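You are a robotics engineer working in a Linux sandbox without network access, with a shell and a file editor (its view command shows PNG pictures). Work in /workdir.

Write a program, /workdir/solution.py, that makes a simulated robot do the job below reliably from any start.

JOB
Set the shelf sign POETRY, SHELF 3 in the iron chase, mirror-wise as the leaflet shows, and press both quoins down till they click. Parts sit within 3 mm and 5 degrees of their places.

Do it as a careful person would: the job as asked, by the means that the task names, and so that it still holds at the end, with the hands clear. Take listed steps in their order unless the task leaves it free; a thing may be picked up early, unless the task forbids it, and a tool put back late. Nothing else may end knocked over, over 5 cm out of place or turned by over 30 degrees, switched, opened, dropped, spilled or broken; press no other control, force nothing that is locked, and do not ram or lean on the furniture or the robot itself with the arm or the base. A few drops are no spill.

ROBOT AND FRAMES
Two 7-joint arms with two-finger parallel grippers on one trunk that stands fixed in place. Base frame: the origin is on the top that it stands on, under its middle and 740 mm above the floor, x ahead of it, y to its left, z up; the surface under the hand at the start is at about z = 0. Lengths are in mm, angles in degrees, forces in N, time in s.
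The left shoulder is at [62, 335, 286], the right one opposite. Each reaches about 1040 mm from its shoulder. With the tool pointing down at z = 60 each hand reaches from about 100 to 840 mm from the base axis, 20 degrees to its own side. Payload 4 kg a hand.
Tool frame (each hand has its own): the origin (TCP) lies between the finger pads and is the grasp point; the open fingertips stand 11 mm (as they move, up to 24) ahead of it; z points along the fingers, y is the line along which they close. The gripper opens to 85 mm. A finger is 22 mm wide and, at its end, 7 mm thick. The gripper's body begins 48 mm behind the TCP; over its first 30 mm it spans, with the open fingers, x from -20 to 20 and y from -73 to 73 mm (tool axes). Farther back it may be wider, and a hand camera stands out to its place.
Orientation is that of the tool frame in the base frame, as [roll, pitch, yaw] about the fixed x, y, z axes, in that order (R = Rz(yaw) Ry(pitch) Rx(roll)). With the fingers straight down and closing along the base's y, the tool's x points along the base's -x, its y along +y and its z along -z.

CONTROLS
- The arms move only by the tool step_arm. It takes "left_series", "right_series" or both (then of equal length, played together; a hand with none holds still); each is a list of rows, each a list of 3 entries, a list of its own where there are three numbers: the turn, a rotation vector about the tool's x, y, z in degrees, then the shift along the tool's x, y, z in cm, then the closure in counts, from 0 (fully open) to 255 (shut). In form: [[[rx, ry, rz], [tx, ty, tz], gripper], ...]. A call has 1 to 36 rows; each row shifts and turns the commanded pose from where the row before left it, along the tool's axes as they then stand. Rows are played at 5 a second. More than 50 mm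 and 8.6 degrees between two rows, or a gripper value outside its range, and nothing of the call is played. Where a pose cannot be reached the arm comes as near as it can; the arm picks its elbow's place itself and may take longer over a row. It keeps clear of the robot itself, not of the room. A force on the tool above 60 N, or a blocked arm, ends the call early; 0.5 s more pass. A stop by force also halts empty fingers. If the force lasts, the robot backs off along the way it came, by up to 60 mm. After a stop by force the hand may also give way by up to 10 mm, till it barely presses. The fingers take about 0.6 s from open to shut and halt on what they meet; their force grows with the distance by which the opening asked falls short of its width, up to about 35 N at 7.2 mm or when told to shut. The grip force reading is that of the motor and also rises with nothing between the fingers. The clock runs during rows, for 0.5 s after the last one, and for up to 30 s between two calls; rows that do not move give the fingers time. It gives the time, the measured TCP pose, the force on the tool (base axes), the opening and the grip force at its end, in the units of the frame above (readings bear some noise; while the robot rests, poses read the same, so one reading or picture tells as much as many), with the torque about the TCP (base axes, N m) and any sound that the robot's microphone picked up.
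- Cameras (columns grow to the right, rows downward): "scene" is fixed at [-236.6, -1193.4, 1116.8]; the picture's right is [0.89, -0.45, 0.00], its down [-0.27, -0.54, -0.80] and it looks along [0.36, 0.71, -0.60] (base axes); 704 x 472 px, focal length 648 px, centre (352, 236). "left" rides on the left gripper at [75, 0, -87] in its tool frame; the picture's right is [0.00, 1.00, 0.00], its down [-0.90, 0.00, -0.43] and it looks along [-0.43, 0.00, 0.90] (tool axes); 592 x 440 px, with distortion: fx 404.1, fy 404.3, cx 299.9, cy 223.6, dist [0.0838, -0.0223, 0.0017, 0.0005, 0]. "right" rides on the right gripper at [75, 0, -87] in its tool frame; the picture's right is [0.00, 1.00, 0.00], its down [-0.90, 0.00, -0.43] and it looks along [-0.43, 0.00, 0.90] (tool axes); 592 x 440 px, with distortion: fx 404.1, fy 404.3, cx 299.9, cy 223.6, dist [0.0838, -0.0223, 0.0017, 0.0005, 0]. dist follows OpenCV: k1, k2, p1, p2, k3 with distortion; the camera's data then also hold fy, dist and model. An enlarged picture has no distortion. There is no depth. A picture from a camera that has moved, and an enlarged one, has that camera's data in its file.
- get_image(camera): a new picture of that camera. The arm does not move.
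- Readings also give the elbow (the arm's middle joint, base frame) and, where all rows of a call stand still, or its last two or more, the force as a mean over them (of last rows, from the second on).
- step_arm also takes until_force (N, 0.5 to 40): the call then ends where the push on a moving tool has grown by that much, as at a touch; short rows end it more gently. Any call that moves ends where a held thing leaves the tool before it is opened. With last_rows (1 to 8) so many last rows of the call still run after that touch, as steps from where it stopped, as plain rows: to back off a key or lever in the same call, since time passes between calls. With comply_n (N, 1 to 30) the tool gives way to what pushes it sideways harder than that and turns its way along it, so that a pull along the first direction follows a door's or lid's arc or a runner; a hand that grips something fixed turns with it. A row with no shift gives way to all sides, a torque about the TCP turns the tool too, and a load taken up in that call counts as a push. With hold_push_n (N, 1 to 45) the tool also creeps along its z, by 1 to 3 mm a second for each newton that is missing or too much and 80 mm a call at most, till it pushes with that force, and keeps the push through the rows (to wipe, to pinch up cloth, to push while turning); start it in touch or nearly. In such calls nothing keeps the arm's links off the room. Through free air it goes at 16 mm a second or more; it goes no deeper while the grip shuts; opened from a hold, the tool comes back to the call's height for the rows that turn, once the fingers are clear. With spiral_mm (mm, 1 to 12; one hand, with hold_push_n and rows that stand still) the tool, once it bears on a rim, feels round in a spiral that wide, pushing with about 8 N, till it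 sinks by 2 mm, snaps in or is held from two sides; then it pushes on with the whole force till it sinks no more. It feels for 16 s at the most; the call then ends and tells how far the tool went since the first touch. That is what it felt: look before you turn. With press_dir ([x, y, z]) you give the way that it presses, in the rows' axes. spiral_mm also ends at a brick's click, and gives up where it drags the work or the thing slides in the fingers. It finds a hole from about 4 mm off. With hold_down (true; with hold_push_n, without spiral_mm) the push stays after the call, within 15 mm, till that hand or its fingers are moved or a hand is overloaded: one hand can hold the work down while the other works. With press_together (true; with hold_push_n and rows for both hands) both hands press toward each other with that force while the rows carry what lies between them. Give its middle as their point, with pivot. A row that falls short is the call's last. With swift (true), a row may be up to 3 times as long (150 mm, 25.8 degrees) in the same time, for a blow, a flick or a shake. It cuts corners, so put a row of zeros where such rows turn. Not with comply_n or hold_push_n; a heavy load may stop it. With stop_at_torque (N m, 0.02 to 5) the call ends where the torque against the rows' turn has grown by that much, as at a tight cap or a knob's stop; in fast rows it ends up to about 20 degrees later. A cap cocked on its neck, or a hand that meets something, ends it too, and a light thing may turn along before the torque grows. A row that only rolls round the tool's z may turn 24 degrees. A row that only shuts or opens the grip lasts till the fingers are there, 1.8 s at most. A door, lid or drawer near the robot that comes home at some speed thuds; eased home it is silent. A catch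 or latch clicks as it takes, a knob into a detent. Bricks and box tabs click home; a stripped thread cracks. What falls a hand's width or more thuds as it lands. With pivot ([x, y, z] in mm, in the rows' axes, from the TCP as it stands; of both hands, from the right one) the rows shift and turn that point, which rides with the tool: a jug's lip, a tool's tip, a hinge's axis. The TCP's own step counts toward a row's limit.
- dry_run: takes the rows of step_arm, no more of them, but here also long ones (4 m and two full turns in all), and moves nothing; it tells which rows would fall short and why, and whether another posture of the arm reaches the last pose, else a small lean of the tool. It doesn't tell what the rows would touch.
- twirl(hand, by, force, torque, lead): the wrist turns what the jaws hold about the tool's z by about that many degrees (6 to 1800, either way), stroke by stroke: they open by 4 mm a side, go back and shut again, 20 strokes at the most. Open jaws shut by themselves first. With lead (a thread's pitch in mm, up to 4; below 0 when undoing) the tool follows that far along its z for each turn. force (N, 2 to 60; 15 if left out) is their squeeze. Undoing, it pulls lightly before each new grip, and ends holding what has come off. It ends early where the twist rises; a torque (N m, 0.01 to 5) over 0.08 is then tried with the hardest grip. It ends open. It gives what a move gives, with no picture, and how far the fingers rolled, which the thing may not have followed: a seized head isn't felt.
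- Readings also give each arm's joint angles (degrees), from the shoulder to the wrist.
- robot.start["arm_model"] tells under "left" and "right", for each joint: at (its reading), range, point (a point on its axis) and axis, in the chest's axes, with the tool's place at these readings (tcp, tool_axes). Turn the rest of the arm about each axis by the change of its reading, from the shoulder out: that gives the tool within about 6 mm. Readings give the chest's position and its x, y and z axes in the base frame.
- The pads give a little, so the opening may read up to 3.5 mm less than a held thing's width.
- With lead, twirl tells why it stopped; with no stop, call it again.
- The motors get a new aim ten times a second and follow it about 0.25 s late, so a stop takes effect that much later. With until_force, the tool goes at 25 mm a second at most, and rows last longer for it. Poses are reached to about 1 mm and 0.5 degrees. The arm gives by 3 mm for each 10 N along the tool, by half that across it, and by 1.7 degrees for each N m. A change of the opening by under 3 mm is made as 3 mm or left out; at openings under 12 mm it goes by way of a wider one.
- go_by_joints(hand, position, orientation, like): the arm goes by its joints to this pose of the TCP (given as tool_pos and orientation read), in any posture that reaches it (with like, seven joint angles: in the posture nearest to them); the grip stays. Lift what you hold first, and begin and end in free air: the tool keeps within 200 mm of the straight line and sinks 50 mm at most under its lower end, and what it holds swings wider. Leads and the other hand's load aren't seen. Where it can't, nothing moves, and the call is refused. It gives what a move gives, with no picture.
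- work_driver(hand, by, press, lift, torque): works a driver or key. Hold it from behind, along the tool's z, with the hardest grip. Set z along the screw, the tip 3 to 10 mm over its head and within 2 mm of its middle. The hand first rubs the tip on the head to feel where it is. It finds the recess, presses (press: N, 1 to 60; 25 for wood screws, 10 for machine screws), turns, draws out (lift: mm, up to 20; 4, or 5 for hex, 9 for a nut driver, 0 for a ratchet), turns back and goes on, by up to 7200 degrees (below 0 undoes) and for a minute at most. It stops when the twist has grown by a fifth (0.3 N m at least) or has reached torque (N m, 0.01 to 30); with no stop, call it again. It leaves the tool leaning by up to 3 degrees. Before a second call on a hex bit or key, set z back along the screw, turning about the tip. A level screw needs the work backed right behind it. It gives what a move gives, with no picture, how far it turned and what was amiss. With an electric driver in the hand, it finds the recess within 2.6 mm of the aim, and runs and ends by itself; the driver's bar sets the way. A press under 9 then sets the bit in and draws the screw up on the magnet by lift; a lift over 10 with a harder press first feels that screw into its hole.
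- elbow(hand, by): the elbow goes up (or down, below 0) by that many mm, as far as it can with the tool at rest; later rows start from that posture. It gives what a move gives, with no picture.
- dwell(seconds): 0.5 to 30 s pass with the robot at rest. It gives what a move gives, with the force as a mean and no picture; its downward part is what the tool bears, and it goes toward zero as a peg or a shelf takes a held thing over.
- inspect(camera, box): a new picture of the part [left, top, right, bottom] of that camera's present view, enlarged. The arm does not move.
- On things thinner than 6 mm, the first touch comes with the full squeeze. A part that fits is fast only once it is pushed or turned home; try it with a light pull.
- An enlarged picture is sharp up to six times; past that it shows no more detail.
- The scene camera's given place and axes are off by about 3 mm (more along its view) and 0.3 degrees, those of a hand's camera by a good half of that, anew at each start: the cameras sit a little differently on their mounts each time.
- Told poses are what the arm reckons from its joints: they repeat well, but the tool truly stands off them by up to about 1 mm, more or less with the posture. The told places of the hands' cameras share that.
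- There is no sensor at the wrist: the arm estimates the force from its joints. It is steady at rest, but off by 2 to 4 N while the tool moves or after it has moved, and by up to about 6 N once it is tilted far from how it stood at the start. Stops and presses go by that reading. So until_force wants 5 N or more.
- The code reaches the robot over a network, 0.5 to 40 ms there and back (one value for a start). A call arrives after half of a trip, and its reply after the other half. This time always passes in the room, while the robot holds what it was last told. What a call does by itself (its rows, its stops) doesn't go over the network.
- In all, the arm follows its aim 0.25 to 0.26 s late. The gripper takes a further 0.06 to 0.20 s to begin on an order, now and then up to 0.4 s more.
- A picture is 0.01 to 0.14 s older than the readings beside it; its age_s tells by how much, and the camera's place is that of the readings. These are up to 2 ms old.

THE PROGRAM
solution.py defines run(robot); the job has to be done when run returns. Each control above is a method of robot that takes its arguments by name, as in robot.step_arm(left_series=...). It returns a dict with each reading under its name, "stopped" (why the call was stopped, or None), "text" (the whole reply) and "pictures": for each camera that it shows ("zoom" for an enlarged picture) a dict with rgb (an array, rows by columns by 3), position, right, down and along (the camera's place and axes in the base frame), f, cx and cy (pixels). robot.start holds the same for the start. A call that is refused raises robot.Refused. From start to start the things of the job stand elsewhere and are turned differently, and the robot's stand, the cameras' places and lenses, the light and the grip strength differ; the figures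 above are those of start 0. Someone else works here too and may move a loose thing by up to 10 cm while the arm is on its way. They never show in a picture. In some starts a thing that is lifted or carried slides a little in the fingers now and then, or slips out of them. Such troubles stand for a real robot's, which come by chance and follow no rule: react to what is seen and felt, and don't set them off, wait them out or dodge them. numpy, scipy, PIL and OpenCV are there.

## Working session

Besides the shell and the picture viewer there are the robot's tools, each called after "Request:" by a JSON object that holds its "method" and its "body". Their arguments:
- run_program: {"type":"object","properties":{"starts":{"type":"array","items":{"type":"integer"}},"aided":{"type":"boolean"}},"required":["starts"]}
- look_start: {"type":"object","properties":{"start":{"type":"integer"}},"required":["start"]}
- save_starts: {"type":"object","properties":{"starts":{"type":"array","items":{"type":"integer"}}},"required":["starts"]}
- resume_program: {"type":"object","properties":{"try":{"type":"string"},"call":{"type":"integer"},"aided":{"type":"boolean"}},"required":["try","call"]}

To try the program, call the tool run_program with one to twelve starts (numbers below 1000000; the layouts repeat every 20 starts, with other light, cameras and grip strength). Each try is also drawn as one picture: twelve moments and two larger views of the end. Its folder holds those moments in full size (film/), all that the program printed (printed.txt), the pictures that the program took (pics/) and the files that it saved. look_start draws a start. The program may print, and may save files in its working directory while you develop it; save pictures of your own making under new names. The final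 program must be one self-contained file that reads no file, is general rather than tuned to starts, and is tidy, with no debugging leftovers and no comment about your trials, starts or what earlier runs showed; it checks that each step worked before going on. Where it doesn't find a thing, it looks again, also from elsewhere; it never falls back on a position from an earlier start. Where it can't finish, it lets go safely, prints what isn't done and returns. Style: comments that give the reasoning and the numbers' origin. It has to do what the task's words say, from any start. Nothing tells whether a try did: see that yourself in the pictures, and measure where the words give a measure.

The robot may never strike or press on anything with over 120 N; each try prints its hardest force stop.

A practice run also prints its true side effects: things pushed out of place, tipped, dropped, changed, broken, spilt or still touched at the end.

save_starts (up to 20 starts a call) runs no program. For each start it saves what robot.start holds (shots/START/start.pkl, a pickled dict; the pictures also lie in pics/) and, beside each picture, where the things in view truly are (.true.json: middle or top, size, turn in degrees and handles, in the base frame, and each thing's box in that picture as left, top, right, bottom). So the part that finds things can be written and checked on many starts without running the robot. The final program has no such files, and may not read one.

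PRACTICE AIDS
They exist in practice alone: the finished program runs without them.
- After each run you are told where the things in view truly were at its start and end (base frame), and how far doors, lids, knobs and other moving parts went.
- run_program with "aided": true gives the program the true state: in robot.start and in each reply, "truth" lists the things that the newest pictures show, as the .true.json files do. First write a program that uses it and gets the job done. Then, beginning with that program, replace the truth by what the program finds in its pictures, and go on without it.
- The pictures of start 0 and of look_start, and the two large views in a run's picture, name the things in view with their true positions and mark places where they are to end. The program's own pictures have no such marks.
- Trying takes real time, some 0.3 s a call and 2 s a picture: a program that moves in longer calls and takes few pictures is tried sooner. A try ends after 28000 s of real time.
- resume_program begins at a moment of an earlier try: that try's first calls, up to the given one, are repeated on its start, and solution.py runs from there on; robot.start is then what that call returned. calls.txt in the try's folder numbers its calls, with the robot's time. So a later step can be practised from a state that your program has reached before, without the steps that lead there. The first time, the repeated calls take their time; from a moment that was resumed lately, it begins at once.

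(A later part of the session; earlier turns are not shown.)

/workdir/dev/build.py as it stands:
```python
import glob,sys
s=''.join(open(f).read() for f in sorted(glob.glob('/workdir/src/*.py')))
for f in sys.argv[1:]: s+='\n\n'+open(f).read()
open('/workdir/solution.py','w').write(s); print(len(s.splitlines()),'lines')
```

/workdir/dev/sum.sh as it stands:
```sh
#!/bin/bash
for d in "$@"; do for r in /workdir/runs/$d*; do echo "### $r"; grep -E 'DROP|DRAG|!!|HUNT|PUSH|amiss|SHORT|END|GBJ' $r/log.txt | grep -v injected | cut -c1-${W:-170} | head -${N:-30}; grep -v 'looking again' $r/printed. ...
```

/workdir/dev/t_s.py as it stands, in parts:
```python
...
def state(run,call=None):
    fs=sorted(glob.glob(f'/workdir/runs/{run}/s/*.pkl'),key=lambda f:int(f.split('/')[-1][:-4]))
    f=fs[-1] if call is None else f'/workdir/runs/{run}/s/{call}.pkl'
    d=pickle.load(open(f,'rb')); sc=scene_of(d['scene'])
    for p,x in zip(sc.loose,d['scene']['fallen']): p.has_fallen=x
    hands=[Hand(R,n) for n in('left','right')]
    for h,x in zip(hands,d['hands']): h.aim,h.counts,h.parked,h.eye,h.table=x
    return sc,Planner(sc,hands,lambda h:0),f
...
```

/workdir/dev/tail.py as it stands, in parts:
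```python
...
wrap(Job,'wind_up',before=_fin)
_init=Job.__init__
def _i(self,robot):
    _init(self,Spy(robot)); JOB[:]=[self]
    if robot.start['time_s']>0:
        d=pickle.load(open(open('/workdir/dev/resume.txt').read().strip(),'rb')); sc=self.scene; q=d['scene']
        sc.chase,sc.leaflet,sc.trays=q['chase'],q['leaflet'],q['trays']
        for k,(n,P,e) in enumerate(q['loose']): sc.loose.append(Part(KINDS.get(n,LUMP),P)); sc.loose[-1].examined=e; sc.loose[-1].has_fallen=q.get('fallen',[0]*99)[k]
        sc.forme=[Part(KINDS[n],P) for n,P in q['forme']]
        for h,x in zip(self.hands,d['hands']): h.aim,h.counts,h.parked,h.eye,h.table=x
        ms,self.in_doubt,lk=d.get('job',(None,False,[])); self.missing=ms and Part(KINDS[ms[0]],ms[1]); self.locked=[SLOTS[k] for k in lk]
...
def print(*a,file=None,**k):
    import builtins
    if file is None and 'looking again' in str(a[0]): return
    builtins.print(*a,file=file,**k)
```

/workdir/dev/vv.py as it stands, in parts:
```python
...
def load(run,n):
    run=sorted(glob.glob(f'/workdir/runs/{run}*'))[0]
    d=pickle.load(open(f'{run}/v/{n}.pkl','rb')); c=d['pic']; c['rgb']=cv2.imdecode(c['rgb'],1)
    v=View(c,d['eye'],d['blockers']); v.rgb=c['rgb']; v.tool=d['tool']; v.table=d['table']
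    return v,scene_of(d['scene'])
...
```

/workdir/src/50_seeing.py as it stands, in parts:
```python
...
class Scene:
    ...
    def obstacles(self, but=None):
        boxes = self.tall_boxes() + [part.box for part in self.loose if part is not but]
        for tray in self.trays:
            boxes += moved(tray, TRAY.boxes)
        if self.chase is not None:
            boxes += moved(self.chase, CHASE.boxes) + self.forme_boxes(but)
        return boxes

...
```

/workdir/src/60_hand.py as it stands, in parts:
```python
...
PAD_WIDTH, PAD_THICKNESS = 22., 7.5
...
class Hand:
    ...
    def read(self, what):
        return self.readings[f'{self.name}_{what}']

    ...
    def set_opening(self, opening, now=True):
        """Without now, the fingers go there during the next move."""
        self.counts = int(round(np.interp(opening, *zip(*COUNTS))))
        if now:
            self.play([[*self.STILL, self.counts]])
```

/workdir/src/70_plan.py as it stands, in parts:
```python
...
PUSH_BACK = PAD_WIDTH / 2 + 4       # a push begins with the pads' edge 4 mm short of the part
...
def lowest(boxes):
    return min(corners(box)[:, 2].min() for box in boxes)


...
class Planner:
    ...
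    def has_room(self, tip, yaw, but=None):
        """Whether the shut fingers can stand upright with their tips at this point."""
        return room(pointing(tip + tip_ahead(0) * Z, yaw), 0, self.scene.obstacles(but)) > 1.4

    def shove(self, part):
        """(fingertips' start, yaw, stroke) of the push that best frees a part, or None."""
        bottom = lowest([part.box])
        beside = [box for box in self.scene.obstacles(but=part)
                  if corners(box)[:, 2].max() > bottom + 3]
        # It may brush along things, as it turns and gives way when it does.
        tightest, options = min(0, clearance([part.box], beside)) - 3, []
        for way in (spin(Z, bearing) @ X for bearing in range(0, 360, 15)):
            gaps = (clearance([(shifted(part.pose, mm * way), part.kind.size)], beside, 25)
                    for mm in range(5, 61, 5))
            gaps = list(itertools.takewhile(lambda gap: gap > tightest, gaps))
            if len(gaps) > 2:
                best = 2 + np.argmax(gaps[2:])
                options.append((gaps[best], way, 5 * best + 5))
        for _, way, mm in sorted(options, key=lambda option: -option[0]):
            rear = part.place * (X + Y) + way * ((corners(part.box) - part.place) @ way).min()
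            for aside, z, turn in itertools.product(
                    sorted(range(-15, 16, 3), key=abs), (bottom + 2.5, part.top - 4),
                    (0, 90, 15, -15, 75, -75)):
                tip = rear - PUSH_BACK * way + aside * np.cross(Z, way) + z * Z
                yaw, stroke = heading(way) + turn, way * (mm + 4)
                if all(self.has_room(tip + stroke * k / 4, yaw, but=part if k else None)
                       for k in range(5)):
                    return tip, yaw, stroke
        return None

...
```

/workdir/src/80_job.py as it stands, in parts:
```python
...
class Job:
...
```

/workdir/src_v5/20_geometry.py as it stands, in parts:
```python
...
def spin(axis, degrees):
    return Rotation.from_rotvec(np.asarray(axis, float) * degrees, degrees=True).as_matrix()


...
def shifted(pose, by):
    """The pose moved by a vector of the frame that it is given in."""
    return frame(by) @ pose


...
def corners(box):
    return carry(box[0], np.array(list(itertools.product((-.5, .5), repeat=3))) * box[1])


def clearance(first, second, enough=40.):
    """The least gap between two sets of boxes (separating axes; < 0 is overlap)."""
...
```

```bash
cd /workdir && cat > /tmp/t.py <<'E'
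import sys; sys.path.insert(0,'/workdir/dev')
from t_s import *
sc,pl,f=state('028_start53',258); part=[p for p in sc.loose if p.has_fallen][0]; obs=sc.obstacles(but=part)
bottom = lowest([part.box])
beside = [box for box in obs if corners(box)[:, 2].max() > bottom + 3]
print(clearance([part.box], beside))
for b in range(0,360,15):
    way=spin(Z,b)@X
    rear = part.place * (X + Y) + way * ((corners(part.box) - part.place) @ way).min()
    ok=[(aside,z,turn) for aside,z,turn in itertools.product(range(-15,16,3),(bottom + 2.5, part.top - 4),(0,90,15,-15,75,-75)) if pl.has_room(rear - PUSH_BACK * way + aside * np.cross(Z, way) + z * Z,b+turn)]
    print(b,np.array([clearance([(shifted(part.pose, mm * way), part.kind.size)], beside, 25) for mm in range(5,61,5)]).round(0),len(ok),ok[:2])
E
python3 /tmp/t.py
```

```text
5.614850478532229
0 [  6.   4.   3.   1.  -1.  -5. -10. -11. -11. -11. -11. -11.] 55 [(-15, np.float64(6.5), 0), (-15, np.float64(6.5), 90)]
15 [  4.   2.  -1.  -4.  -6.  -9.  -9. -11. -11. -11. -11. -11.] 86 [(-15, np.float64(6.5), 0), (-15, np.float64(6.5), 90)]
30 [  3.   0.  -4.  -7. -11. -11. -11. -11. -11. -11. -11. -11.] 119 [(-15, np.float64(6.5), 0), (-15, np.float64(6.5), 90)]
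45 [  2.  -1.  -6. -10. -11. -11. -11. -11. -11. -11.  -9.  -5.] 127 [(-15, np.float64(6.5), 0), (-15, np.float64(6.5), 90)]
60 [  1.  -3.  -7. -11. -11. -11. -11. -11.  -9.  -4.   0.   1.] 94 [(-9, np.float64(6.5), 90), (-9, np.float64(6.5), -75)]
75 [  1.  -4.  -9. -11. -11. -11. -11.  -9.  -4.   1.  -0.  -5.] 72 [(-3, np.float64(6.5), 90), (-3, np.float64(11.999999999999996), 90)]
90 [  1.  -4.  -9. -11. -11. -11. -11.  -7.  -2.   3.  -2.  -7.] 46 [(3, np.float64(6.5), 90), (3, np.float64(11.999999999999996), 90)]
105 [  1.  -4.  -9. -11. -11. -11. -11.  -9.  -4.   1.  -0.  -5.] 12 [(12, np.float64(6.5), 75), (12, np.float64(11.999999999999996), 75)]
120 [  1.  -3.  -7. -11. -11. -11. -11. -11.  -8.  -4.   0.   4.] 0 []
135 [  2.  -2.  -5.  -9. -11. -11. -11. -11. -11. -11.  -8.  -5.] 0 []
150 [  3.   1.  -3.  -8. -11. -11. -11. -11. -11. -11. -11. -11.] 0 []
165 [  4.   2.  -3.  -8.  -8.  -8.  -7.  -7.  -7.  -8.  -9. -10.] 5 [(-6, np.float64(11.999999999999996), -75), (-3, np.float64(11.999999999999996), 90)]
180 [  6.   2.  -2.  -3.  -2.  -0.   1.   3.   3.  -2.  -7. -11.] 3 [(3, np.float64(11.999999999999996), 90), (6, np.float64(11.999999999999996), 90)]
195 [  7.   4.   1.   2.   4.   7.  10.   9.   4.  -0.  -5. -10.] 0 []
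210 [ 6.  5.  4.  7.  9. 12. 16. 13.  9.  5.  0. -4.] 0 []
225 [ 5.  5.  7.  9. 11. 13. 16. 18. 13.  9.  4. -0.] 0 []
240 [ 4.  2.  3.  4.  5.  6.  9. 11. 14. 14. 12.  9.] 0 []
255 [ 4. -0. -1. -1. -2. -1.  1.  2.  3.  4.  6.  7.] 0 []
270 [ 4. -1. -5. -6. -8. -9. -9. -9. -7. -8. -8. -8.] 0 []
285 [  4.  -1.  -6. -11. -12. -12. -12. -12. -12. -12. -12. -12.] 0 []
300 [  4.   0.  -4.  -9. -12. -12. -12. -12. -12. -12. -12. -12.] 0 []
315 [  5.   2.  -2.  -5.  -9. -12. -12. -12. -12. -12. -12. -12.] 0 []
330 [  6.   4.   1.  -1.  -4.  -6.  -9.  -9. -11. -11. -12. -11.] 0 []
345 [  7.   6.   5.   4.   1.  -4.  -8. -11. -11. -11. -11. -11.] 20 [(-15, np.float64(6.5), 0), (-15, np.float64(6.5), 90)]
```

```bash
cd /workdir && python3 - <<'E'
p='src/70_plan.py'; s=open(p).read()
s=s.replace('''            for aside, z, turn in itertools.product(
                    sorted(range(-15, 16, 3), key=abs), (bottom + 2.5, part.top - 4),
                    (0, 90, 15, -15, 75, -75)):
                tip = rear - PUSH_BACK * way + aside * np.cross(Z, way) + z * Z
''','''            for aside, z, back, turn in itertools.product(
                    sorted(range(-15, 16, 3), key=abs), (bottom + 2.5, part.top - 4),
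                    (PUSH_BACK, PAD_THICKNESS + 3), (0, 90, 15, -15, 75, -75)):
                tip = rear - back * way + aside * np.cross(Z, way) + z * Z
''')
open(p,'w').write(s)
E
python3 dev/t_s.py 028_start53; python3 dev/build.py dev/tail.py
```

```text
/workdir/runs/028_start53/s/258.pkl quad [379.65 116.93  10.  ] picks [0, 0] spots 124 1.7082836627960205
None 1.7469329833984375
(array([410.27, 115.82,  12.  ]), np.float64(-75.00000000000003), array([-37.67, -10.09,   0.  ])) 0.6474990844726562
2219 lines
```

Request:
{"method": "resume_program", "body": {"try": "028_start53", "call": 258}}

```text
start 53: the program ran to its end; ended at 878 s after 451 calls; force stops 0; side effects: none; picture: runs/031_start53/film.png
truly, at the start (base frame, mm): iron chase middle [368.0, 42.0, 8.0], turned -89.0 degrees; narrow quad middle [641.0, 251.0, 9.0], turned -152.0 degrees; letter p block middle [385.0, -266.0, 18.0], turned 14.0 degrees; letter o block middle [251.0, -282.0, 12.0], turned -75.0 degrees; letter e block middle [507.0, 148.0, 12.0], turned -127.0 degrees; letter t block middle [199.0, -64.0, 12.0], turned 12.0 degrees; letter r block middle [450.0, -214.0, 18.0], turned -60.0 degrees; letter y block middle [311.0, -390.0, 12.0], turned 164.0 degrees; narrow quad middle [576.0, -341.0, 9.0], turned 127.0 degrees; long reglet middle [490.0, 28.0, 9.0], turned -88.0 degrees; letter s block middle [312.0, -238.0, 12.0], turned -132.0 degrees; letter h block middle [214.0, 18.0, 12.0], turned -80.0 degrees; letter e block middle [555.0, 341.0, 12.0], turned -178.0 degrees; letter l block middle [232.0, 224.0, 12.0], turned -34.0 degrees; letter f block middle [529.0, 209.0, 12.0], turned -118.0 degrees; word space block middle [296.0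, 248.0, 9.0], turned -168.0 degrees
truly, at the end (base frame, mm): iron chase middle [369.0, 42.0, 8.0], turned -89.0 degrees; narrow quad middle [407.0, 100.0, 13.0], turned 91.0 degrees; letter p block middle [408.0, -30.0, 16.0], turned -89.0 degrees; letter o block middle [408.0, -7.0, 16.0], turned -89.0 degrees; letter e block middle [408.0, 15.0, 16.0], turned -89.0 degrees; letter t block middle [407.0, 36.0, 16.0], turned -89.0 degrees; letter r block middle [407.0, 59.0, 16.0], turned -89.0 degrees; letter y block middle [407.0, 82.0, 16.0], turned -89.0 degrees; narrow quad middle [408.0, -47.0, 13.0], turned -89.0 degrees; long reglet middle [384.0, 26.0, 13.0], turned -89.0 degrees; letter s block middle [360.0, -42.0, 16.0], turned -89.0 degrees; letter h block middle [360.0, -18.0, 16.0], turned -89.0 degrees; letter e block middle [360.0, 4.0, 16.0], turned -89.0 degrees; letter l block middle [360.0, 23.0, 16.0], turned -89.0 degrees; letter f block middle [359.0, 42.0, 16.0], turned -89.0 degrees; word space block middle [359.0, 68.0, 13.0], turned -89.0 degrees
```

```bash
cd /workdir && head -40 runs/031_start53/log.txt | cut -c1-200; N=16 W=150 dev/sum.sh 031; grep forme runs/031_start53/log.txt | tail -1
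```

```text
== 7 quad call 0 t 331.4 real 0
 DRAG #7 quad (379.7 116.9 10.0) -> (342.0 106.8 10.0)
 exam v0 quad (342.0 106.8 10.0)h-112.7up(0.3 0.9 -0.0) -> [] gone []
 HUNT #8 v1-5 quad (342.0 106.8 0.0) -> (350.8 107.7 10.0)h-80.4up(0.8 0.6 -0.0) 0.83(0.0 0.0)1.1
 pick #30 v6 left (350.8 107.6 30.7)(-53.0 0.0) -> (250.0 90.0 27.9)(-52.5 -0.0) spot op 16.7 w17.0 fit 0.86(0.1 -0.1)0.6
 REVIEW #37
   chase v7 0.79(-0.7 -0.4)0.3
   forme qu(0.4 -0.2 1.6).91 P(-0.1 -0.2 1.0).79 O(-0.1 -0.2 0.5).75 E(0.6 0.0 2.1).67 T(0.5 -0.1 1.3).72 R(0.6 -0.1 0.6).74 Y(0.7 -0.2 -0.4).81
 exam v8 quad (250.2 89.8 6.0)h49.2up(0.8 0.6 -0.0) -> ['quad(250.4 89.2 6.0)h-142.3up(-0.8 -0.6 0.0)*'] gone []
 pick #52 v9 left (238.4 80.1 27.1)(217.8 -30.0) -> (231.0 -69.1 23.8)(25.5 60.0) spot op 34.0 w34.0 fit 0.69(-0.8 -0.4)0.1
 exam v10 quad (250.0 -59.9 8.5)h25.6 -> ['quad(249.7 -60.3 8.5)h-154.3*'] gone []
 pick #70 v11 left (243.2 -63.7 34.7)(26.0 0.0) -> (405.9 108.1 39.9)(-89.3 0.0) slot op 34.0 w34.0 fit 0.71(-0.3 -0.3)0.3
   hold quad v12 0.83 sag 0.5
   chase v12 0.80(0.2 -0.6)0.1
   put (0.3 0.2 0.1) F [-7.8, 3.3, 0.5] op 34.0
   chase v13 0.80(-0.2 0.1)0.1
   seat qu(0.7 -0.1 0.1).90 DOUBT
== 8 long reglet call 79 t 419.9 real 79
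 REVIEW #79
   chase v14 0.80(-0.2 0.9)0.0
   forme qu(0.6 -0.2 0.8).90 P(0.1 -0.2 1.8).78 O(0.4 -0.3 1.9).75 E(0.5 0.0 1.2).70 T(0.6 -0.0 1.0).72 R(0.7 -0.3 0.1).73 Y(0.9 -0.2 -0.5).81 qu(1.4 -0.2 -0.2).89
 exam v15 long reglet (490.0 28.1 8.5)h91.6 -> ['long reglet(489.8 27.7 8.5)h91.6*'] gone []
 pick #95 v16 left (489.8 27.4 35.7)(-88.3 0.0) -> (364.8 26.6 40.9)(-89.3 0.0) slot op 14.1 w14.0 fit 0.87(-0.1 -0.4)0.1
   hold long  v17 0.89 sag 1.1
   chase v17 0.83(0.4 -0.3)0.0
   put (0.0 2.6 1.8) F [-1.2, 1.6, 0.9] op 14.1
   chase v18 0.81(0.1 -0.3)0.0
   seat lo(-0.1 -15.7 0.1).89 DOUBT
== 9 S call 104 t 448.6 real 103
 REVIEW #104
   chase v19 0.80(-0.2 0.6)0.1
   forme qu(0.7 -0.6 0.2).91 P(-0.0 -0.5 0.1).80 O(0.4 -0.3 1.4).78 E(0.5 -0.1 1.9).72 T(0.6 -0.2 0.8).73 R(0.8 -0.3 0.3).74 Y(1.0 -0.3 -0.3).80 qu(1.2 -0.2 -1.0).90 lo(0.1 -15.9 -0.1).90
 PUSH #107 long reglet (-0.0 16.2)
   chase v20 0.79(0.2 -0.7)0.1
   seat lo(-0.7 -0.2 -0.0).86 
 exam v21 S (312.9 -237.3 11.5)h-132.8 -> ['S(312.0 -237.7 11.5)h-132.0*'] gone []
 pick #127 v22 left (313.7 -236.0 38.0)(228.1 0.0) -> (360.0 -40.7 45.7)(-89.3 0.0) slot op 34.0 w34.0 fit 0.77(0.5 0.3)0.1
   hold S v23 0.78 sag 0.3
   chase v23 0.77(-0.1 0.2)0.1
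   put (-1.0 0.5 3.5) F [-5.2, 2.1, 3.3] op 34.0
### /workdir/runs/031_start53
 DRAG #7 quad (379.7 116.9 10.0) -> (342.0 106.8 10.0)
 HUNT #8 v1-5 quad (342.0 106.8 0.0) -> (350.8 107.7 10.0)h-80.4up(0.8 0.6 -0.0) 0.83(0.0 0.0)1.1
 PUSH #107 long reglet (-0.0 16.2)
== END call 449 t 871.4 real 475 locked 2
   forme qu(0.5 -0.1 -0.1).91 P(0.0 -0.0 0.3).79 O(0.6 0.0 1.4).76 E(0.5 0.0 0.4).71 T(0.6 -0.1 0.6).71 R(0.9 0.0 -0.4).72 Y(1.0 0.0 -0.2).76 qu(1.4 0.0 -0.0).93 lo(0.3 0.4 -0.1).88 S(0.1 0.1 -0.1).76 H(-0.4 0.1 -0.1).68 E(-0.0 0.0 -0.4).75 L(-0.2 0.1 -0.2).75 F(0.1 -0.0 -0.7).77 wo(0.2 0.0 0.1).90 3(0.2 0.1 0.0).83 lo(0.3 -0.4 -0.1).85 sh(0.6 -0.4 0.1).86 bl(-0.0 0.1 -0.2).90 re(0.0 -0.8 -0.1).92
```

```bash
cd /workdir && python3 - <<'E'
p='dev/tail.py'; s=open(p).read()
s=s.replace("d=pickle.load(open(open('/workdir/dev/resume.txt').read().strip(),'rb'))","d=RESUME(robot)")
s=s.replace("_init=Job.__init__\n","""def RESUME(robot):
    ds=[pickle.load(open(f,'rb')) for f in open('/workdir/dev/resume.txt').read().split()]
    return min(ds,key=lambda d:sum(np.linalg.norm(x[0][:3,3]-robot.start[h+'_tool_pos']) for h,x in zip(('left','right'),d['hands'])))
_init=Job.__init__
""")
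open(p,'w').write(s)
E
echo /workdir/runs/028_start54/s/629.pkl /workdir/runs/028_start58/s/235.pkl /workdir/runs/028_start57/s/179.pkl > dev/resume.txt; python3 dev/build.py dev/tail.py
```

```text
2222 lines
```

Request:
{"method": "resume_program", "body": {"try": "028_start54", "call": 629}}

```text
start 54: the program ran to its end; ended at 1097 s after 224 calls; force stops 0; side effects: none; picture: runs/032_start54/film.png
truly, at the start (base frame, mm): iron chase middle [330.0, 78.0, 8.0], turned -91.0 degrees; narrow quad middle [493.0, 180.0, 9.0], turned -90.0 degrees; letter p block middle [503.0, -298.0, 12.0], turned 123.0 degrees; letter o block middle [138.0, -103.0, 12.0], turned -90.0 degrees; letter e block middle [83.0, 136.0, 12.0], turned 34.0 degrees; letter t block middle [84.0, 51.0, 12.0], turned 28.0 degrees; letter r block middle [239.0, -179.0, 12.0], turned 112.0 degrees; letter y block middle [413.0, -95.0, 18.0], turned 103.0 degrees; narrow quad middle [201.0, -91.0, 9.0], turned 107.0 degrees; long reglet middle [431.0, 112.0, 9.0], turned -89.0 degrees; letter s block middle [487.0, -111.0, 12.0], turned 76.0 degrees; letter h block middle [549.0, 394.0, 12.0], turned -136.0 degrees; letter e block middle [268.0, 237.0, 12.0], turned 10.0 degrees; letter f block middle [268.0, 319.0, 12.0], turned 167.0 degrees; word space block middle [193.0, 332.0, 9.0], turned 1.0 degrees; figure three block middle [367.0, -279.0, 18.0], turned -137.0 degrees
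truly, at the end (base frame, mm): iron chase middle [330.0, 78.0, 8.0], turned -91.0 degrees; narrow quad middle [370.0, 136.0, 13.0], turned 89.0 degrees; letter p block middle [368.0, 5.0, 16.0], turned -91.0 degrees; letter o block middle [368.0, 28.0, 16.0], turned -91.0 degrees; letter e block middle [320.0, 41.0, 16.0], turned -91.0 degrees; letter t block middle [369.0, 71.0, 16.0], turned -91.0 degrees; letter r block middle [369.0, 94.0, 16.0], turned -91.0 degrees; letter y block middle [370.0, 117.0, 16.0], turned -91.0 degrees; narrow quad middle [367.0, -12.0, 13.0], turned 89.0 degrees; long reglet middle [345.0, 62.0, 13.0], turned -91.0 degrees; letter s block middle [320.0, -5.0, 16.0], turned -91.0 degrees; letter h block middle [320.0, 19.0, 16.0], turned -91.0 degrees; letter e block middle [369.0, 51.0, 16.0], turned -91.0 degrees; letter l block middle [321.0, 60.0, 16.0], turned -91.0 degrees; letter f block middle [321.0, 79.0, 16.0], turned -91.0 degrees; word space block middle [322.0, 105.0, 13.0], turned 89.0 degrees
```

Request:
{"method": "resume_program", "body": {"try": "028_start58", "call": 235}}

```text
start 58: the program ran to its end; ended at 842 s after 418 calls; force stops 0; side effects: none; picture: runs/033_start58/film.png
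truly, at the start (base frame, mm): iron chase middle [317.0, -30.0, 8.0], turned -93.0 degrees; narrow quad middle [197.0, 409.0, 9.0], turned -149.0 degrees; letter p block middle [494.0, -332.0, 12.0], turned 40.0 degrees; letter o block middle [134.0, -129.0, 12.0], turned -136.0 degrees; letter e block middle [596.0, 241.0, 12.0], turned -168.0 degrees; letter t block middle [193.0, -249.0, 12.0], turned -96.0 degrees; letter r block middle [277.0, -220.0, 12.0], turned 30.0 degrees; letter y block middle [367.0, -484.0, 12.0], turned 86.0 degrees; narrow quad middle [203.0, -75.0, 9.0], turned 68.0 degrees; long reglet middle [431.0, -42.0, 9.0], turned 89.0 degrees; letter s block middle [51.0, -211.0, 12.0], turned 78.0 degrees; letter h block middle [177.0, 132.0, 12.0], turned 116.0 degrees; letter e block middle [344.0, 323.0, 18.0], turned 64.0 degrees; letter l block middle [183.0, 236.0, 12.0], turned -13.0 degrees; letter f block middle [146.0, 298.0, 12.0], turned 104.0 degrees; word space block middle [86.0, 63.0, 9.0], turned -72.0 degrees
truly, at the end (base frame, mm): iron chase middle [317.0, -30.0, 8.0], turned -93.0 degrees; narrow quad middle [359.0, 26.0, 13.0], turned -93.0 degrees; letter p block middle [352.0, -104.0, 16.0], turned -93.0 degrees; letter o block middle [353.0, -81.0, 16.0], turned -93.0 degrees; letter e block middle [306.0, -67.0, 16.0], turned -93.0 degrees; letter t block middle [355.0, -38.0, 16.0], turned -93.0 degrees; letter r block middle [357.0, -15.0, 16.0], turned -93.0 degrees; letter y block middle [358.0, 8.0, 16.0], turned -93.0 degrees; narrow quad middle [351.0, -121.0, 13.0], turned 87.0 degrees; long reglet middle [283.0, -44.0, 13.0], turned 87.0 degrees; letter s block middle [304.0, -113.0, 16.0], turned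 -93.0 degrees; letter h block middle [305.0, -89.0, 16.0], turned -93.0 degrees; letter e block middle [354.0, -59.0, 16.0], turned -93.0 degrees; letter l block middle [307.0, -48.0, 16.0], turned -93.0 degrees; letter f block middle [308.0, -29.0, 16.0], turned -93.0 degrees; word space block middle [309.0, -3.0, 13.0], turned -93.0 degrees
```

Request:
{"method": "resume_program", "body": {"try": "028_start57", "call": 179}}

```text
start 57: the program ran to its end; ended at 971 s after 542 calls; force stops 1, the hardest at 60 N; side effects: none; picture: runs/034_start57/film.png
truly, at the start (base frame, mm): iron chase middle [315.0, -20.0, 8.0], turned -90.0 degrees; narrow quad middle [263.0, 270.0, 9.0], turned -43.0 degrees; letter p block middle [306.0, -501.0, 12.0], turned 33.0 degrees; letter o block middle [245.0, -435.0, 12.0], turned -26.0 degrees; letter e block middle [181.0, 22.0, 12.0], turned -32.0 degrees; letter t block middle [209.0, -69.0, 12.0], turned 63.0 degrees; letter r block middle [244.0, -359.0, 12.0], turned 74.0 degrees; letter y block middle [396.0, -389.0, 18.0], turned 97.0 degrees; narrow quad middle [216.0, -288.0, 9.0], turned -35.0 degrees; long reglet middle [424.0, 8.0, 9.0], turned -83.0 degrees; letter s block middle [151.0, -181.0, 12.0], turned 106.0 degrees; letter h block middle [189.0, 352.0, 12.0], turned 148.0 degrees; letter e block middle [225.0, 186.0, 12.0], turned -49.0 degrees; letter l block middle [343.0, 117.0, 12.0], turned -76.0 degrees; letter f block middle [470.0, 119.0, 12.0], turned 32.0 degrees; word space block middle [161.0, 274.0, 9.0], turned -32.0 degrees
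truly, at the end (base frame, mm): iron chase middle [315.0, -20.0, 8.0], turned -90.0 degrees; narrow quad middle [354.0, -109.0, 13.0], turned -90.0 degrees; letter p block middle [354.0, -92.0, 16.0], turned -90.0 degrees; letter o block middle [354.0, -69.0, 16.0], turned 90.0 degrees; letter e block middle [306.0, -57.0, 16.0], turned -90.0 degrees; letter t block middle [354.0, -26.0, 16.0], turned -90.0 degrees; letter r block middle [354.0, -3.0, 16.0], turned -90.0 degrees; letter y block middle [354.0, 20.0, 16.0], turned -90.0 degrees; narrow quad middle [354.0, 38.0, 13.0], turned -90.0 degrees; long reglet middle [330.0, -35.0, 13.0], turned -90.0 degrees; letter s block middle [306.0, -104.0, 16.0], turned -90.0 degrees; letter h block middle [306.0, -80.0, 16.0], turned -90.0 degrees; letter e block middle [354.0, -47.0, 16.0], turned -90.0 degrees; letter l block middle [306.0, -38.0, 16.0], turned -90.0 degrees; letter f block middle [306.0, -19.0, 16.0], turned -90.0 degrees; word space block middle [306.0, 7.0, 13.0], turned 90.0 degrees
```

```bash
cd /workdir && N=16 W=150 dev/sum.sh 032 033 034; for r in runs/03[234]*; do grep forme $r/log.txt | tail -1; done
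```

```text
### /workdir/runs/032_start54
== END call 222 t 1087.6 real 927 locked 2
### /workdir/runs/033_start58
 PUSH #40 long reglet (0.2 15.6)
== END call 416 t 833.9 real 712 locked 2
### /workdir/runs/034_start57
 HUNT #17 v3-7 O (159.5 180.4 0.0) -> (160.6 180.2 12.5)h172.4up(0.9 0.3 -0.0) 0.70(0.0 0.0)0.4
 PUSH #212 long reglet (0.0 16.6)
== END call 540 t 963.3 real 881 locked 2
   forme qu(1.1 0.2 -1.0).91 P(0.4 0.1 0.2).80 O(0.6 0.2 0.4).75 E(1.1 0.3 2.1).74 T(0.9 0.1 1.7).73 R(0.9 0.1 -1.2).73 Y(0.8 0.0 -0.8).77 qu(0.6 0.0 0.3).92 lo(0.7 0.3 0.1).88 S(0.3 0.1 -0.7).75 H(-0.1 0.2 -0.1).70 E(0.5 0.0 0.0).71 L(0.1 -0.0 -0.3).79 F(0.3 0.0 0.4).77 wo(0.1 -0.0 -0.2).89 3(0.1 -0.1 0.1).82 lo(-0.8 -0.8 0.0).88 sh(0.4 -0.4 0.1).88 bl(-0.1 -0.0 -1.0).91 re(0.1 -0.8 0.7).91
   forme qu(0.6 -0.0 -0.3).91 P(0.5 -0.1 0.6).79 O(0.5 0.0 1.5).77 E(0.8 0.1 1.0).74 T(0.6 -0.0 0.1).72 R(1.3 0.2 -0.2).74 Y(1.3 -0.0 -0.1).76 qu(1.1 0.1 -0.1).92 lo(0.6 0.3 -0.1).89 S(0.4 0.1 -0.0).79 H(0.3 0.0 0.1).72 E(0.1 0.1 -0.1).75 L(0.3 -0.1 -0.4).77 F(0.3 -0.0 -0.4).78 wo(0.2 -0.2 -0.1).90 3(0.5 0.1 0.4).83 lo(-0.2 -0.5 -0.1).88 sh(0.6 -0.1 0.0).88 bl(0.6 0.1 0.1).90 re(0.1 -0.7 -0.4).92
   forme qu(0.4 0.7 0.1).90 P(-0.0 0.4 0.0).83 O(0.3 0.4 1.1).80 E(0.5 0.4 -0.2).80 T(1.1 0.4 1.6).80 R(1.0 0.4 1.3).76 Y(1.1 0.3 -0.6).82 qu(1.2 0.3 0.7).92 lo(-0.4 0.4 0.0).89 S(-0.1 0.6 0.1).79 H(-0.4 0.4 0.0).71 E(0.3 0.6 -1.0).70 L(-0.0 0.6 -0.4).76 F(0.2 0.4 -0.8).78 wo(0.5 0.6 0.2).91 3(0.6 0.4 0.8).84 lo(0.2 -0.0 -0.0).87 sh(0.8 0.2 0.1).88 bl(0.4 0.5 -1.0).91 re(0.2 -0.2 0.1).92
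```

```bash
cd /workdir && grep -n -B4 -A4 -E 'STOP' runs/034_start57/log.txt | cut -c1-260 | grep -v -E 'forme|seat' | head -70
```

```text
108- pick #319 v57 right (468.0 117.3 38.0)(32.7 0.0) -> (306.6 -15.6 45.7)(-90.0 0.0) slot op 34.0 w34.0 fit 0.67(0.9 0.7)0.9
109-   hold F v58 0.77 sag -2.7
110-   chase v58 0.84(-1.2 -0.6)0.0
111-   put (1.6 0.7 3.9) F [-2.9, 3.0, 0.2] op 34.0
112:   #326 t703.2 STOP right stopped in row 1 (right hand): the force on the tool passed its limit at 60 N (the readings are from after the stop) {'stops so far': '1, the hardest at 60 N'} [307.5, -17.6, 46.4] [-2.0, 0.3, 1.1] 40.0
113:   #327 t704.0 STOP right  {'stops so far': '1, the hardest at 60 N'} [307.6, -17.9, 79.7] [-0.7, 0.9, 0.8] 40.0
114-   chase v59 0.83(0.2 -0.8)0.1
116-== 14 word space call 328 t 704.0 real 589
117:   #331 t712.2 STOP right  {'stops so far': '1, the hardest at 60 N'} [156.9, 241.1, 64.1] [-0.2, 1.3, 0.9] 85.2
118- exam v60 word space (159.7 273.7 8.5)h145.7 -> ['word space(161.4 273.8 8.5)h147.9*'] gone []
119:   #333 t713.4 STOP right  {'stops so far': '1, the hardest at 60 N'} [156.6, 241.3, 67.8] [-0.4, 1.6, 0.0] 85.2
120:   #335 t720.1 STOP right  {'stops so far': '1, the hardest at 60 N'} [162.9, 273.6, 79.6] [-2.1, 0.0, 2.0] 49.2
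121:   #337 t720.9 STOP right  {'stops so far': '1, the hardest at 60 N'} [160.5, 274.2, 60.7] [-2.1, 0.0, 1.1] 49.2
122:   #338 t723.2 STOP right  {'stops so far': '1, the hardest at 60 N'} [161.3, 274.7, 35.5] [-1.1, -0.3, 0.4] 49.2
123:   #339 t724.8 STOP right  {'stops so far': '1, the hardest at 60 N'} [161.3, 274.7, 35.4] [-0.4, 0.5, 1.1] 34.0
124:   #340 t725.5 STOP right  {'stops so far': '1, the hardest at 60 N'} [161.7, 274.0, 80.0] [-1.1, 0.7, 1.3] 34.0
125- pick #340 v61 right (160.6 274.5 34.7)(-32.2 0.0) -> (305.6 5.5 45.9)(90.0 0.0) slot op 34.0 w34.0 fit 0.71(-0.8 0.7)0.0
126:   #341 t730.5 STOP right  {'stops so far': '1, the hardest at 60 N'} [305.9, 5.7, 90.9] [-1.3, 1.1, 0.3] 34.0
127-   hold word  v62 0.72 sag 0.9
128-   chase v62 0.79(0.6 1.0)0.1
129:   #343 t731.3 STOP right  {'stops so far': '1, the hardest at 60 N'} [304.0, 12.0, 65.4] [-2.7, -1.4, 2.7] 34.0
130:   #344 t732.6 STOP right  {'stops so far': '1, the hardest at 60 N'} [303.2, 11.7, 45.3] [0.7, 0.2, 1.9] 34.0
131:   #345 t734.1 STOP right  {'stops so far': '1, the hardest at 60 N'} [306.4, 5.6, 46.0] [-5.5, 1.7, -1.5] 34.0
132-   put (1.3 -0.0 6.5) F [-5.5, 1.7, -1.5] op 34.0
133:   #346 t734.9 STOP right  {'stops so far': '1, the hardest at 60 N'} [306.4, 5.7, 45.8] [-4.1, -0.6, 0.6] 34.0
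134:   #347 t736.3 STOP right  {'stops so far': '1, the hardest at 60 N'} [306.8, 5.9, 45.8] [-1.5, -1.4, 0.9] 40.0
135:   #348 t737.8 STOP right  {'stops so far': '1, the hardest at 60 N'} [306.3, 5.9, 78.6] [-0.2, -0.3, -0.4] 40.0
136-   chase v63 0.80(0.2 0.1)0.1
138-== 15 3 call 349 t 737.8 real 624
139:   #352 t739.8 STOP right  {'stops so far': '1, the hardest at 60 N'} [420.9, -145.1, 64.7] [-1.8, 0.1, 1.5] 84.8
140- exam v64 3 (431.6 -115.1 11.5)h70.2 -> ['3(430.8 -115.6 11.5)h71.2*'] gone []
141:   #354 t741.2 STOP right  {'stops so far': '1, the hardest at 60 N'} [420.8, -144.8, 66.6] [-1.2, 0.4, -0.4] 84.8
142:   #356 t742.5 STOP right  {'stops so far': '1, the hardest at 60 N'} [430.7, -117.6, 83.3] [-1.3, -1.3, 1.0] 50.0
143:   #358 t743.3 STOP right  {'stops so far': '1, the hardest at 60 N'} [429.9, -117.7, 62.8] [0.3, -1.2, 1.9] 50.0
144:   #359 t745.0 STOP right  {'stops so far': '1, the hardest at 60 N'} [429.9, -118.0, 37.5] [-1.0, 0.5, 1.3] 50.0
145:   #360 t746.1 STOP right  {'stops so far': '1, the hardest at 60 N'} [430.0, -118.0, 37.8] [-0.7, 0.2, 1.8] 34.0
146:   #361 t747.0 STOP right  {'stops so far': '1, the hardest at 60 N'} [429.8, -118.2, 82.9] [-2.2, -1.7, 0.0] 34.0
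147- pick #361 v65 right (429.7 -118.0 38.0)(71.8 0.0) -> (306.4 36.2 45.7)(270.0 0.0) slot op 34.0 w34.0 fit 0.71(-0.4 -0.1)0.6
148:   #362 t753.1 STOP right  {'stops so far': '1, the hardest at 60 N'} [306.5, 35.7, 91.1] [1.6, 0.6, -0.1] 34.0
149-   hold 3 v66 0.79 sag 0.3
150-   chase v66 0.83(-1.0 -0.4)0.1
151:   #364 t754.1 STOP right  {'stops so far': '1, the hardest at 60 N'} [301.5, 39.6, 68.2] [-0.9, 0.1, 0.7] 34.0
152:   #365 t756.2 STOP right  {'stops so far': '1, the hardest at 60 N'} [301.4, 39.9, 46.6] [-0.1, 1.3, 2.6] 34.0
153:   #366 t758.0 STOP right  {'stops so far': '1, the hardest at 60 N'} [306.1, 35.3, 47.0] [-4.8, 4.4, 2.0] 34.0
154-   put (0.2 0.7 5.5) F [-4.8, 4.4, 2.0] op 34.0
155:   #367 t758.7 STOP right  {'stops so far': '1, the hardest at 60 N'} [306.1, 35.5, 47.8] [-1.8, 1.9, -0.6] 34.0
156:   #368 t759.6 STOP right  {'stops so far': '1, the hardest at 60 N'} [306.2, 35.5, 47.9] [0.1, 0.4, 0.7] 40.0
157:   #369 t760.3 STOP right  {'stops so far': '1, the hardest at 60 N'} [306.6, 35.3, 80.9] [-0.7, -0.1, 0.6] 40.0
158-   chase v67 0.84(0.1 -0.6)0.1
160-== 16 long reglet call 370 t 760.3 real 652
161- REVIEW #370
162:   #372 t763.3 STOP right  {'stops so far': '1, the hardest at 60 N'} [288.1, -4.9, 170.1] [0.1, -1.2, 1.0] 85.2
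163-   chase v68 0.82(0.3 -0.1)0.1
165:   #376 t768.7 STOP right  {'stops so far': '1, the hardest at 60 N'} [481.7, -51.9, 160.3] [-1.4, 1.6, -0.1] 85.2
166- exam v69 long reglet (482.3 -20.3 8.5)h88.9 -> ['long reglet(480.5 -20.1 8.5)h88.9*'] gone []
167:   #379 t770.8 STOP right  {'stops so far': '1, the hardest at 60 N'} [481.5, 21.4, 81.6] [0.0, 1.0, 2.2] 30.4
168:   #381 t771.6 STOP right  {'stops so far': '1, the hardest at 60 N'} [481.0, 21.0, 61.3] [-1.6, -0.8, 1.2] 30.4
169:   #382 t773.1 STOP right  {'stops so far': '1, the hardest at 60 N'} [481.3, 20.4, 35.3] [-0.6, 2.0, 4.0] 30.4
170:   #383 t774.3 STOP right  {'stops so far': '1, the hardest at 60 N'} [481.3, 21.0, 35.8] [1.1, 1.0, 4.0] 14.0
171:   #384 t775.2 STOP right  {'stops so far': '1, the hardest at 60 N'} [480.9, 20.6, 80.8] [0.8, 1.2, -0.7] 14.0
172- pick #384 v70 right (480.9 21.2 35.7)(89.0 0.0) -> (281.8 4.7 46.9)(89.9 0.0) slot op 14.0 w14.0 fit 0.83(-0.3 0.2)0.1
173:   #385 t777.3 STOP right  {'stops so far': '1, the hardest at 60 N'} [282.2, 4.8, 92.6] [0.7, 1.1, 2.0] 14.0
174-   hold long  v71 0.82 sag -2.0
175-   chase v71 0.80(0.3 1.1)0.2
176:   #387 t778.1 STOP right  {'stops so far': '1, the hardest at 60 N'} [278.4, 8.2, 64.4] [-0.2, 0.6, 0.5] 14.0
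177:   #388 t779.4 STOP right  {'stops so far': '1, the hardest at 60 N'} [277.8, 8.2, 46.2] [-1.5, -0.1, 2.0] 14.0
178:   #389 t780.9 STOP right  {'stops so far': '1, the hardest at 60 N'} [282.1, 5.9, 46.9] [-5.3, 5.4, -0.2] 14.0
179-   put (-1.1 -0.1 7.3) F [-5.3, 5.4, -0.2] op 14.0
180:   #390 t781.6 STOP right  {'stops so far': '1, the hardest at 60 N'} [282.0, 5.9, 46.7] [-1.5, 0.6, -0.5] 14.0
181:   #391 t782.5 STOP right  {'stops so far': '1, the hardest at 60 N'} [282.0, 6.0, 46.7] [-1.0, 0.8, -0.3] 20.0
```

```bash
cd /workdir && sed -n 104,116p runs/034_start57/log.txt | cut -c1-200; sed -n 498,508p runs/034_start57/calls.txt; python3 dev/vv.py 034_start57 57 58 59; grep -h 'hold' runs/034_start57/log.txt | awk '{print $NF}' | tr '\n' ' '; grep -l 'its limit' runs/*/log.txt
```

```text
   chase v55 0.83(0.3 0.7)0.3
   seat L(0.2 -0.2 -1.1).75 
== 13 F call 307 t 683.3 real 565
 exam v56 F (469.4 120.7 11.5)h32.6 -> ['F(470.1 118.5 11.5)h31.8*'] gone []
 pick #319 v57 right (468.0 117.3 38.0)(32.7 0.0) -> (306.6 -15.6 45.7)(-90.0 0.0) slot op 34.0 w34.0 fit 0.67(0.9 0.7)0.9
   hold F v58 0.77 sag -2.7
   chase v58 0.84(-1.2 -0.6)0.0
   put (1.6 0.7 3.9) F [-2.9, 3.0, 0.2] op 34.0
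   #326 t703.2 STOP right stopped in row 1 (right hand): the force on the tool passed its limit at 60 N (the readings are from after the stop) {'stops so far': '1, the hardest at 60 N'} [307.5, -17.6,
   #327 t704.0 STOP right  {'stops so far': '1, the hardest at 60 N'} [307.6, -17.9, 79.7] [-0.7, 0.9, 0.8] 40.0
   chase v59 0.83(0.2 -0.8)0.1
   seat F(-1.3 -1.4 0.6).79 
== 14 word space call 328 t 704.0 real 589
498 693.2 s step_arm
499 697.9 s step_arm
500 697.9 s inspect
501 698.7 s step_arm
502 700.1 s step_arm
503 701.6 s step_arm
504 702.3 s step_arm
505 703.2 s step_arm
506 704.0 s step_arm
507 704.1 s inspect
508 704.2 s dry_run
0.8 -0.4 1.0 -0.6 -0.7 1.1 1.9 0.1 1.1 -1.4 -1.3 -2.7 0.9 0.3 -2.0 -1.1 -1.2 -0.5 runs/034_start57/log.txt
```

View /workdir/view/a.png

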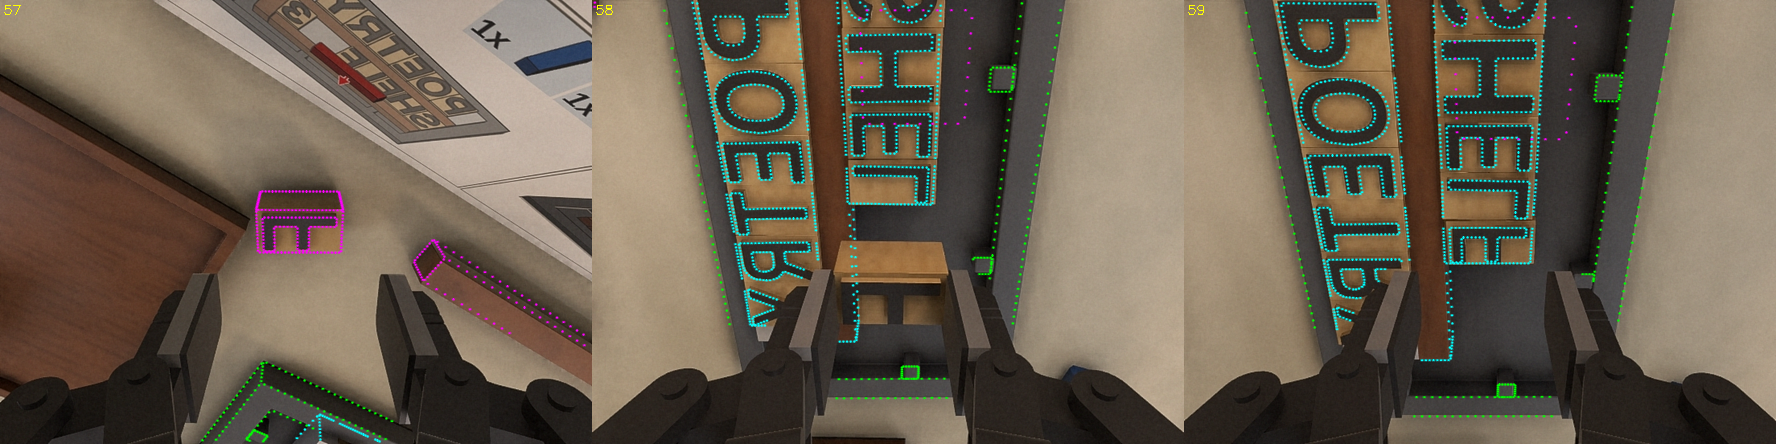

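```bash
cd /workdir && cat > dev/exp_open.py <<'E'
def run(robot):
    h=Hand(robot,'right')
    print(h.read('tool_pos'),h.read('orientation'),h.read('contact_force'),h.read('opening'))
    robot.inspect(camera='right',box=[150,200,450,440])
    h.set_opening(40)
    print(h.readings['text'][:600])
    robot.inspect(camera='right',box=[150,200,450,440])
E
python3 dev/build.py dev/exp_open.py
```

```text
2117 lines
```

Request:
{"method": "resume_program", "body": {"try": "034_start57", "call": 504}}

```text
start 57: the program ran to its end; ended at 703 s after 3 calls; force stops 1, the hardest at 60 N; side effects: none; picture: runs/035_start57/film.png
truly, at the start (base frame, mm): iron chase middle [315.0, -20.0, 8.0], turned -90.0 degrees; narrow quad middle [263.0, 270.0, 9.0], turned -43.0 degrees; letter p block middle [306.0, -501.0, 12.0], turned 33.0 degrees; letter o block middle [245.0, -435.0, 12.0], turned -26.0 degrees; letter e block middle [181.0, 22.0, 12.0], turned -32.0 degrees; letter t block middle [209.0, -69.0, 12.0], turned 63.0 degrees; letter r block middle [244.0, -359.0, 12.0], turned 74.0 degrees; letter y block middle [396.0, -389.0, 18.0], turned 97.0 degrees; narrow quad middle [216.0, -288.0, 9.0], turned -35.0 degrees; long reglet middle [424.0, 8.0, 9.0], turned -83.0 degrees; letter s block middle [151.0, -181.0, 12.0], turned 106.0 degrees; letter h block middle [189.0, 352.0, 12.0], turned 148.0 degrees; letter e block middle [225.0, 186.0, 12.0], turned -49.0 degrees; letter l block middle [343.0, 117.0, 12.0], turned -76.0 degrees; letter f block middle [470.0, 119.0, 12.0], turned 32.0 degrees; word space block middle [161.0, 274.0, 9.0], turned -32.0 degrees
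truly, at the end (base frame, mm): iron chase middle [315.0, -20.0, 8.0], turned -90.0 degrees; narrow quad middle [354.0, -109.0, 13.0], turned -90.0 degrees; letter p block middle [354.0, -92.0, 16.0], turned -90.0 degrees; letter o block middle [354.0, -69.0, 16.0], turned 90.0 degrees; letter e block middle [306.0, -57.0, 16.0], turned -90.0 degrees; letter t block middle [354.0, -26.0, 16.0], turned -90.0 degrees; letter r block middle [354.0, -3.0, 16.0], turned -90.0 degrees; letter y block middle [354.0, 20.0, 16.0], turned -90.0 degrees; narrow quad middle [354.0, 38.0, 13.0], turned -90.0 degrees; long reglet middle [330.0, -35.0, 13.0], turned -90.0 degrees; letter s block middle [306.0, -104.0, 16.0], turned -90.0 degrees; letter h block middle [306.0, -80.0, 16.0], turned -90.0 degrees; letter e block middle [354.0, -47.0, 16.0], turned -90.0 degrees; letter l block middle [306.0, -38.0, 16.0], turned -90.0 degrees; letter f block middle [304.0, -19.0, 16.0], turned -89.0 degrees; word space block middle [161.0, 274.0, 9.0], turned -32.0 degrees
[306.2, -17.7, 45.8] [179.7, 0.3, -89.8] [-2.0, 0.2, 1.6] 34.0
time_s: 703.2
left_tool_pos: [360.1, 489.9, 409.5]
left_orientation: [179.9, -22.0, -89.9]
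left_contact_force: [-0.8, -2.0, 1.1]
left_mean force: [-0.83, -2.04, 1.07]
left_torque: [0.24, 0.07, 0.05]
left_opening: 40.0
left_grasp_force: 0.2
left_joint angles: [-51.1, 13.3, -11.2, 76.8, -14.6, 104.1, 128.0]
left_elbow: [115.8, 408.0, 696.1]
right_tool_pos: [307.5, -17.6, 46.5]
right_orientation: [179.7, 0.2, -89.8]
right_contact_force: [-2.0, 0.3, 1.1]
right_mean force: [-1.7, -0.07, 4.33]
right_torque: [0.08, -0.24, 0.05]
right_opening: 40.0
right_grasp_force: 0.0
right_joint angles: [80.2, 41.
```

```bash
cd /workdir && ls runs/035_start57/pics | tail -5; python3 -c "
import cv2,glob,numpy as np
fs=sorted(glob.glob('runs/035_start57/pics/*zoom*.png'))[-2:]; print(fs)
cv2.imwrite('view/a.png',np.hstack([cv2.imread(f) for f in fs]))"
```

```text
553_zoom.json
553_zoom.png
555_zoom.json
555_zoom.png
['runs/035_start57/pics/553_zoom.png', 'runs/035_start57/pics/555_zoom.png']
```

View /workdir/view/a.png

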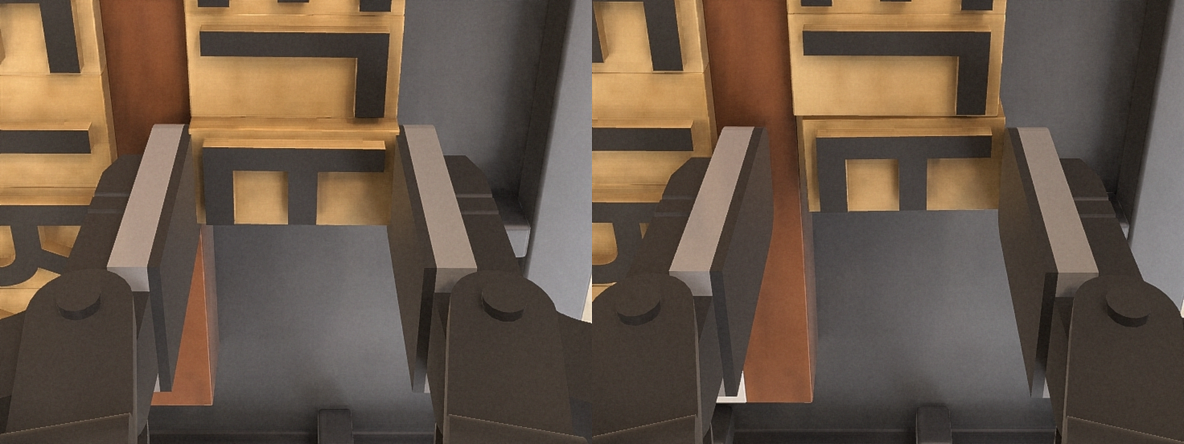

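```bash
cd /workdir && grep -n 'someth' runs/034_start57/log.txt runs/028_start57/log.txt | cut -c1-330 | head; python3 - <<'E'
import sys; sys.path.insert(0,'/workdir/dev')
from t_s import *
for c in (None,):
    sc,pl,f=state('034_start57',c); print([(p.kind.name,p.place,p.examined) for p in sc.loose])
E
head -12 runs/034_start57/log.txt | cut -c1-250
```

```text
runs/034_start57/log.txt:61: exam v34 long reglet (424.8 9.3 8.5)h96.8 -> ['long reglet(423.7 8.7 8.5)h97.0*', 'something(298.5 -80.6 21.0)h0.0'] gone []
[('N', array([344.21, 231.94,  17.5 ]), False), ('A', array([414.45, 344.45,  17.5 ]), False), ('something', array([298.51, -80.58,  21.  ]), False), ('quad', array([-13.8 , -43.95,   8.5 ]), False)]
== 2 O call 0 t 246.4 real 162
 pick #7 v1 right (261.0 267.8 27.6)(-16.1 -30.0) -> (144.8 174.7 23.8)(19.2 60.0) spot op 34.0 w34.0 fit 0.81(-0.7 -0.2)0.8
 REVIEW #13
   chase v2 0.81(0.0 -1.8)0.4
   forme qu(0.1 0.1 0.7).91 P(-1.0 -0.0 1.8).82
 exam v2 O (159.5 180.4 12.6)h-102.8up(0.9 0.3 0.0) -> [] gone []
 HUNT #17 v3-7 O (159.5 180.4 0.0) -> (160.6 180.2 12.5)h172.4up(0.9 0.3 -0.0) 0.70(0.0 0.0)0.4
   dry right hand would fall short: row 25 (row 25: the arm would meet the robot's body; short by 2.0 mm and 6.0 degrees; another posture of the arm reaches the last p
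 pick #42 v8 right (170.6 183.9 28.6)(19.4 -30.0) -> (334.6 434.8 23.8)(70.5 60.0) spot op 34.0 w34.0 fit 0.81(-0.5 -0.0)0.6
 exam v9 O (338.8 449.4 11.5)h-109.4 -> ['O(338.4 449.3 11.5)h69.6*'] gone []
 pick #64 v10 left (337.5 448.8 35.0)(69.8 0.0) -> (353.7 -69.1 40.2)(269.9 0.0) slot op 34.0 w34.0 fit 0.71(-0.8 -0.0)0.1
   hold O v11 0.80 sag 0.8
```

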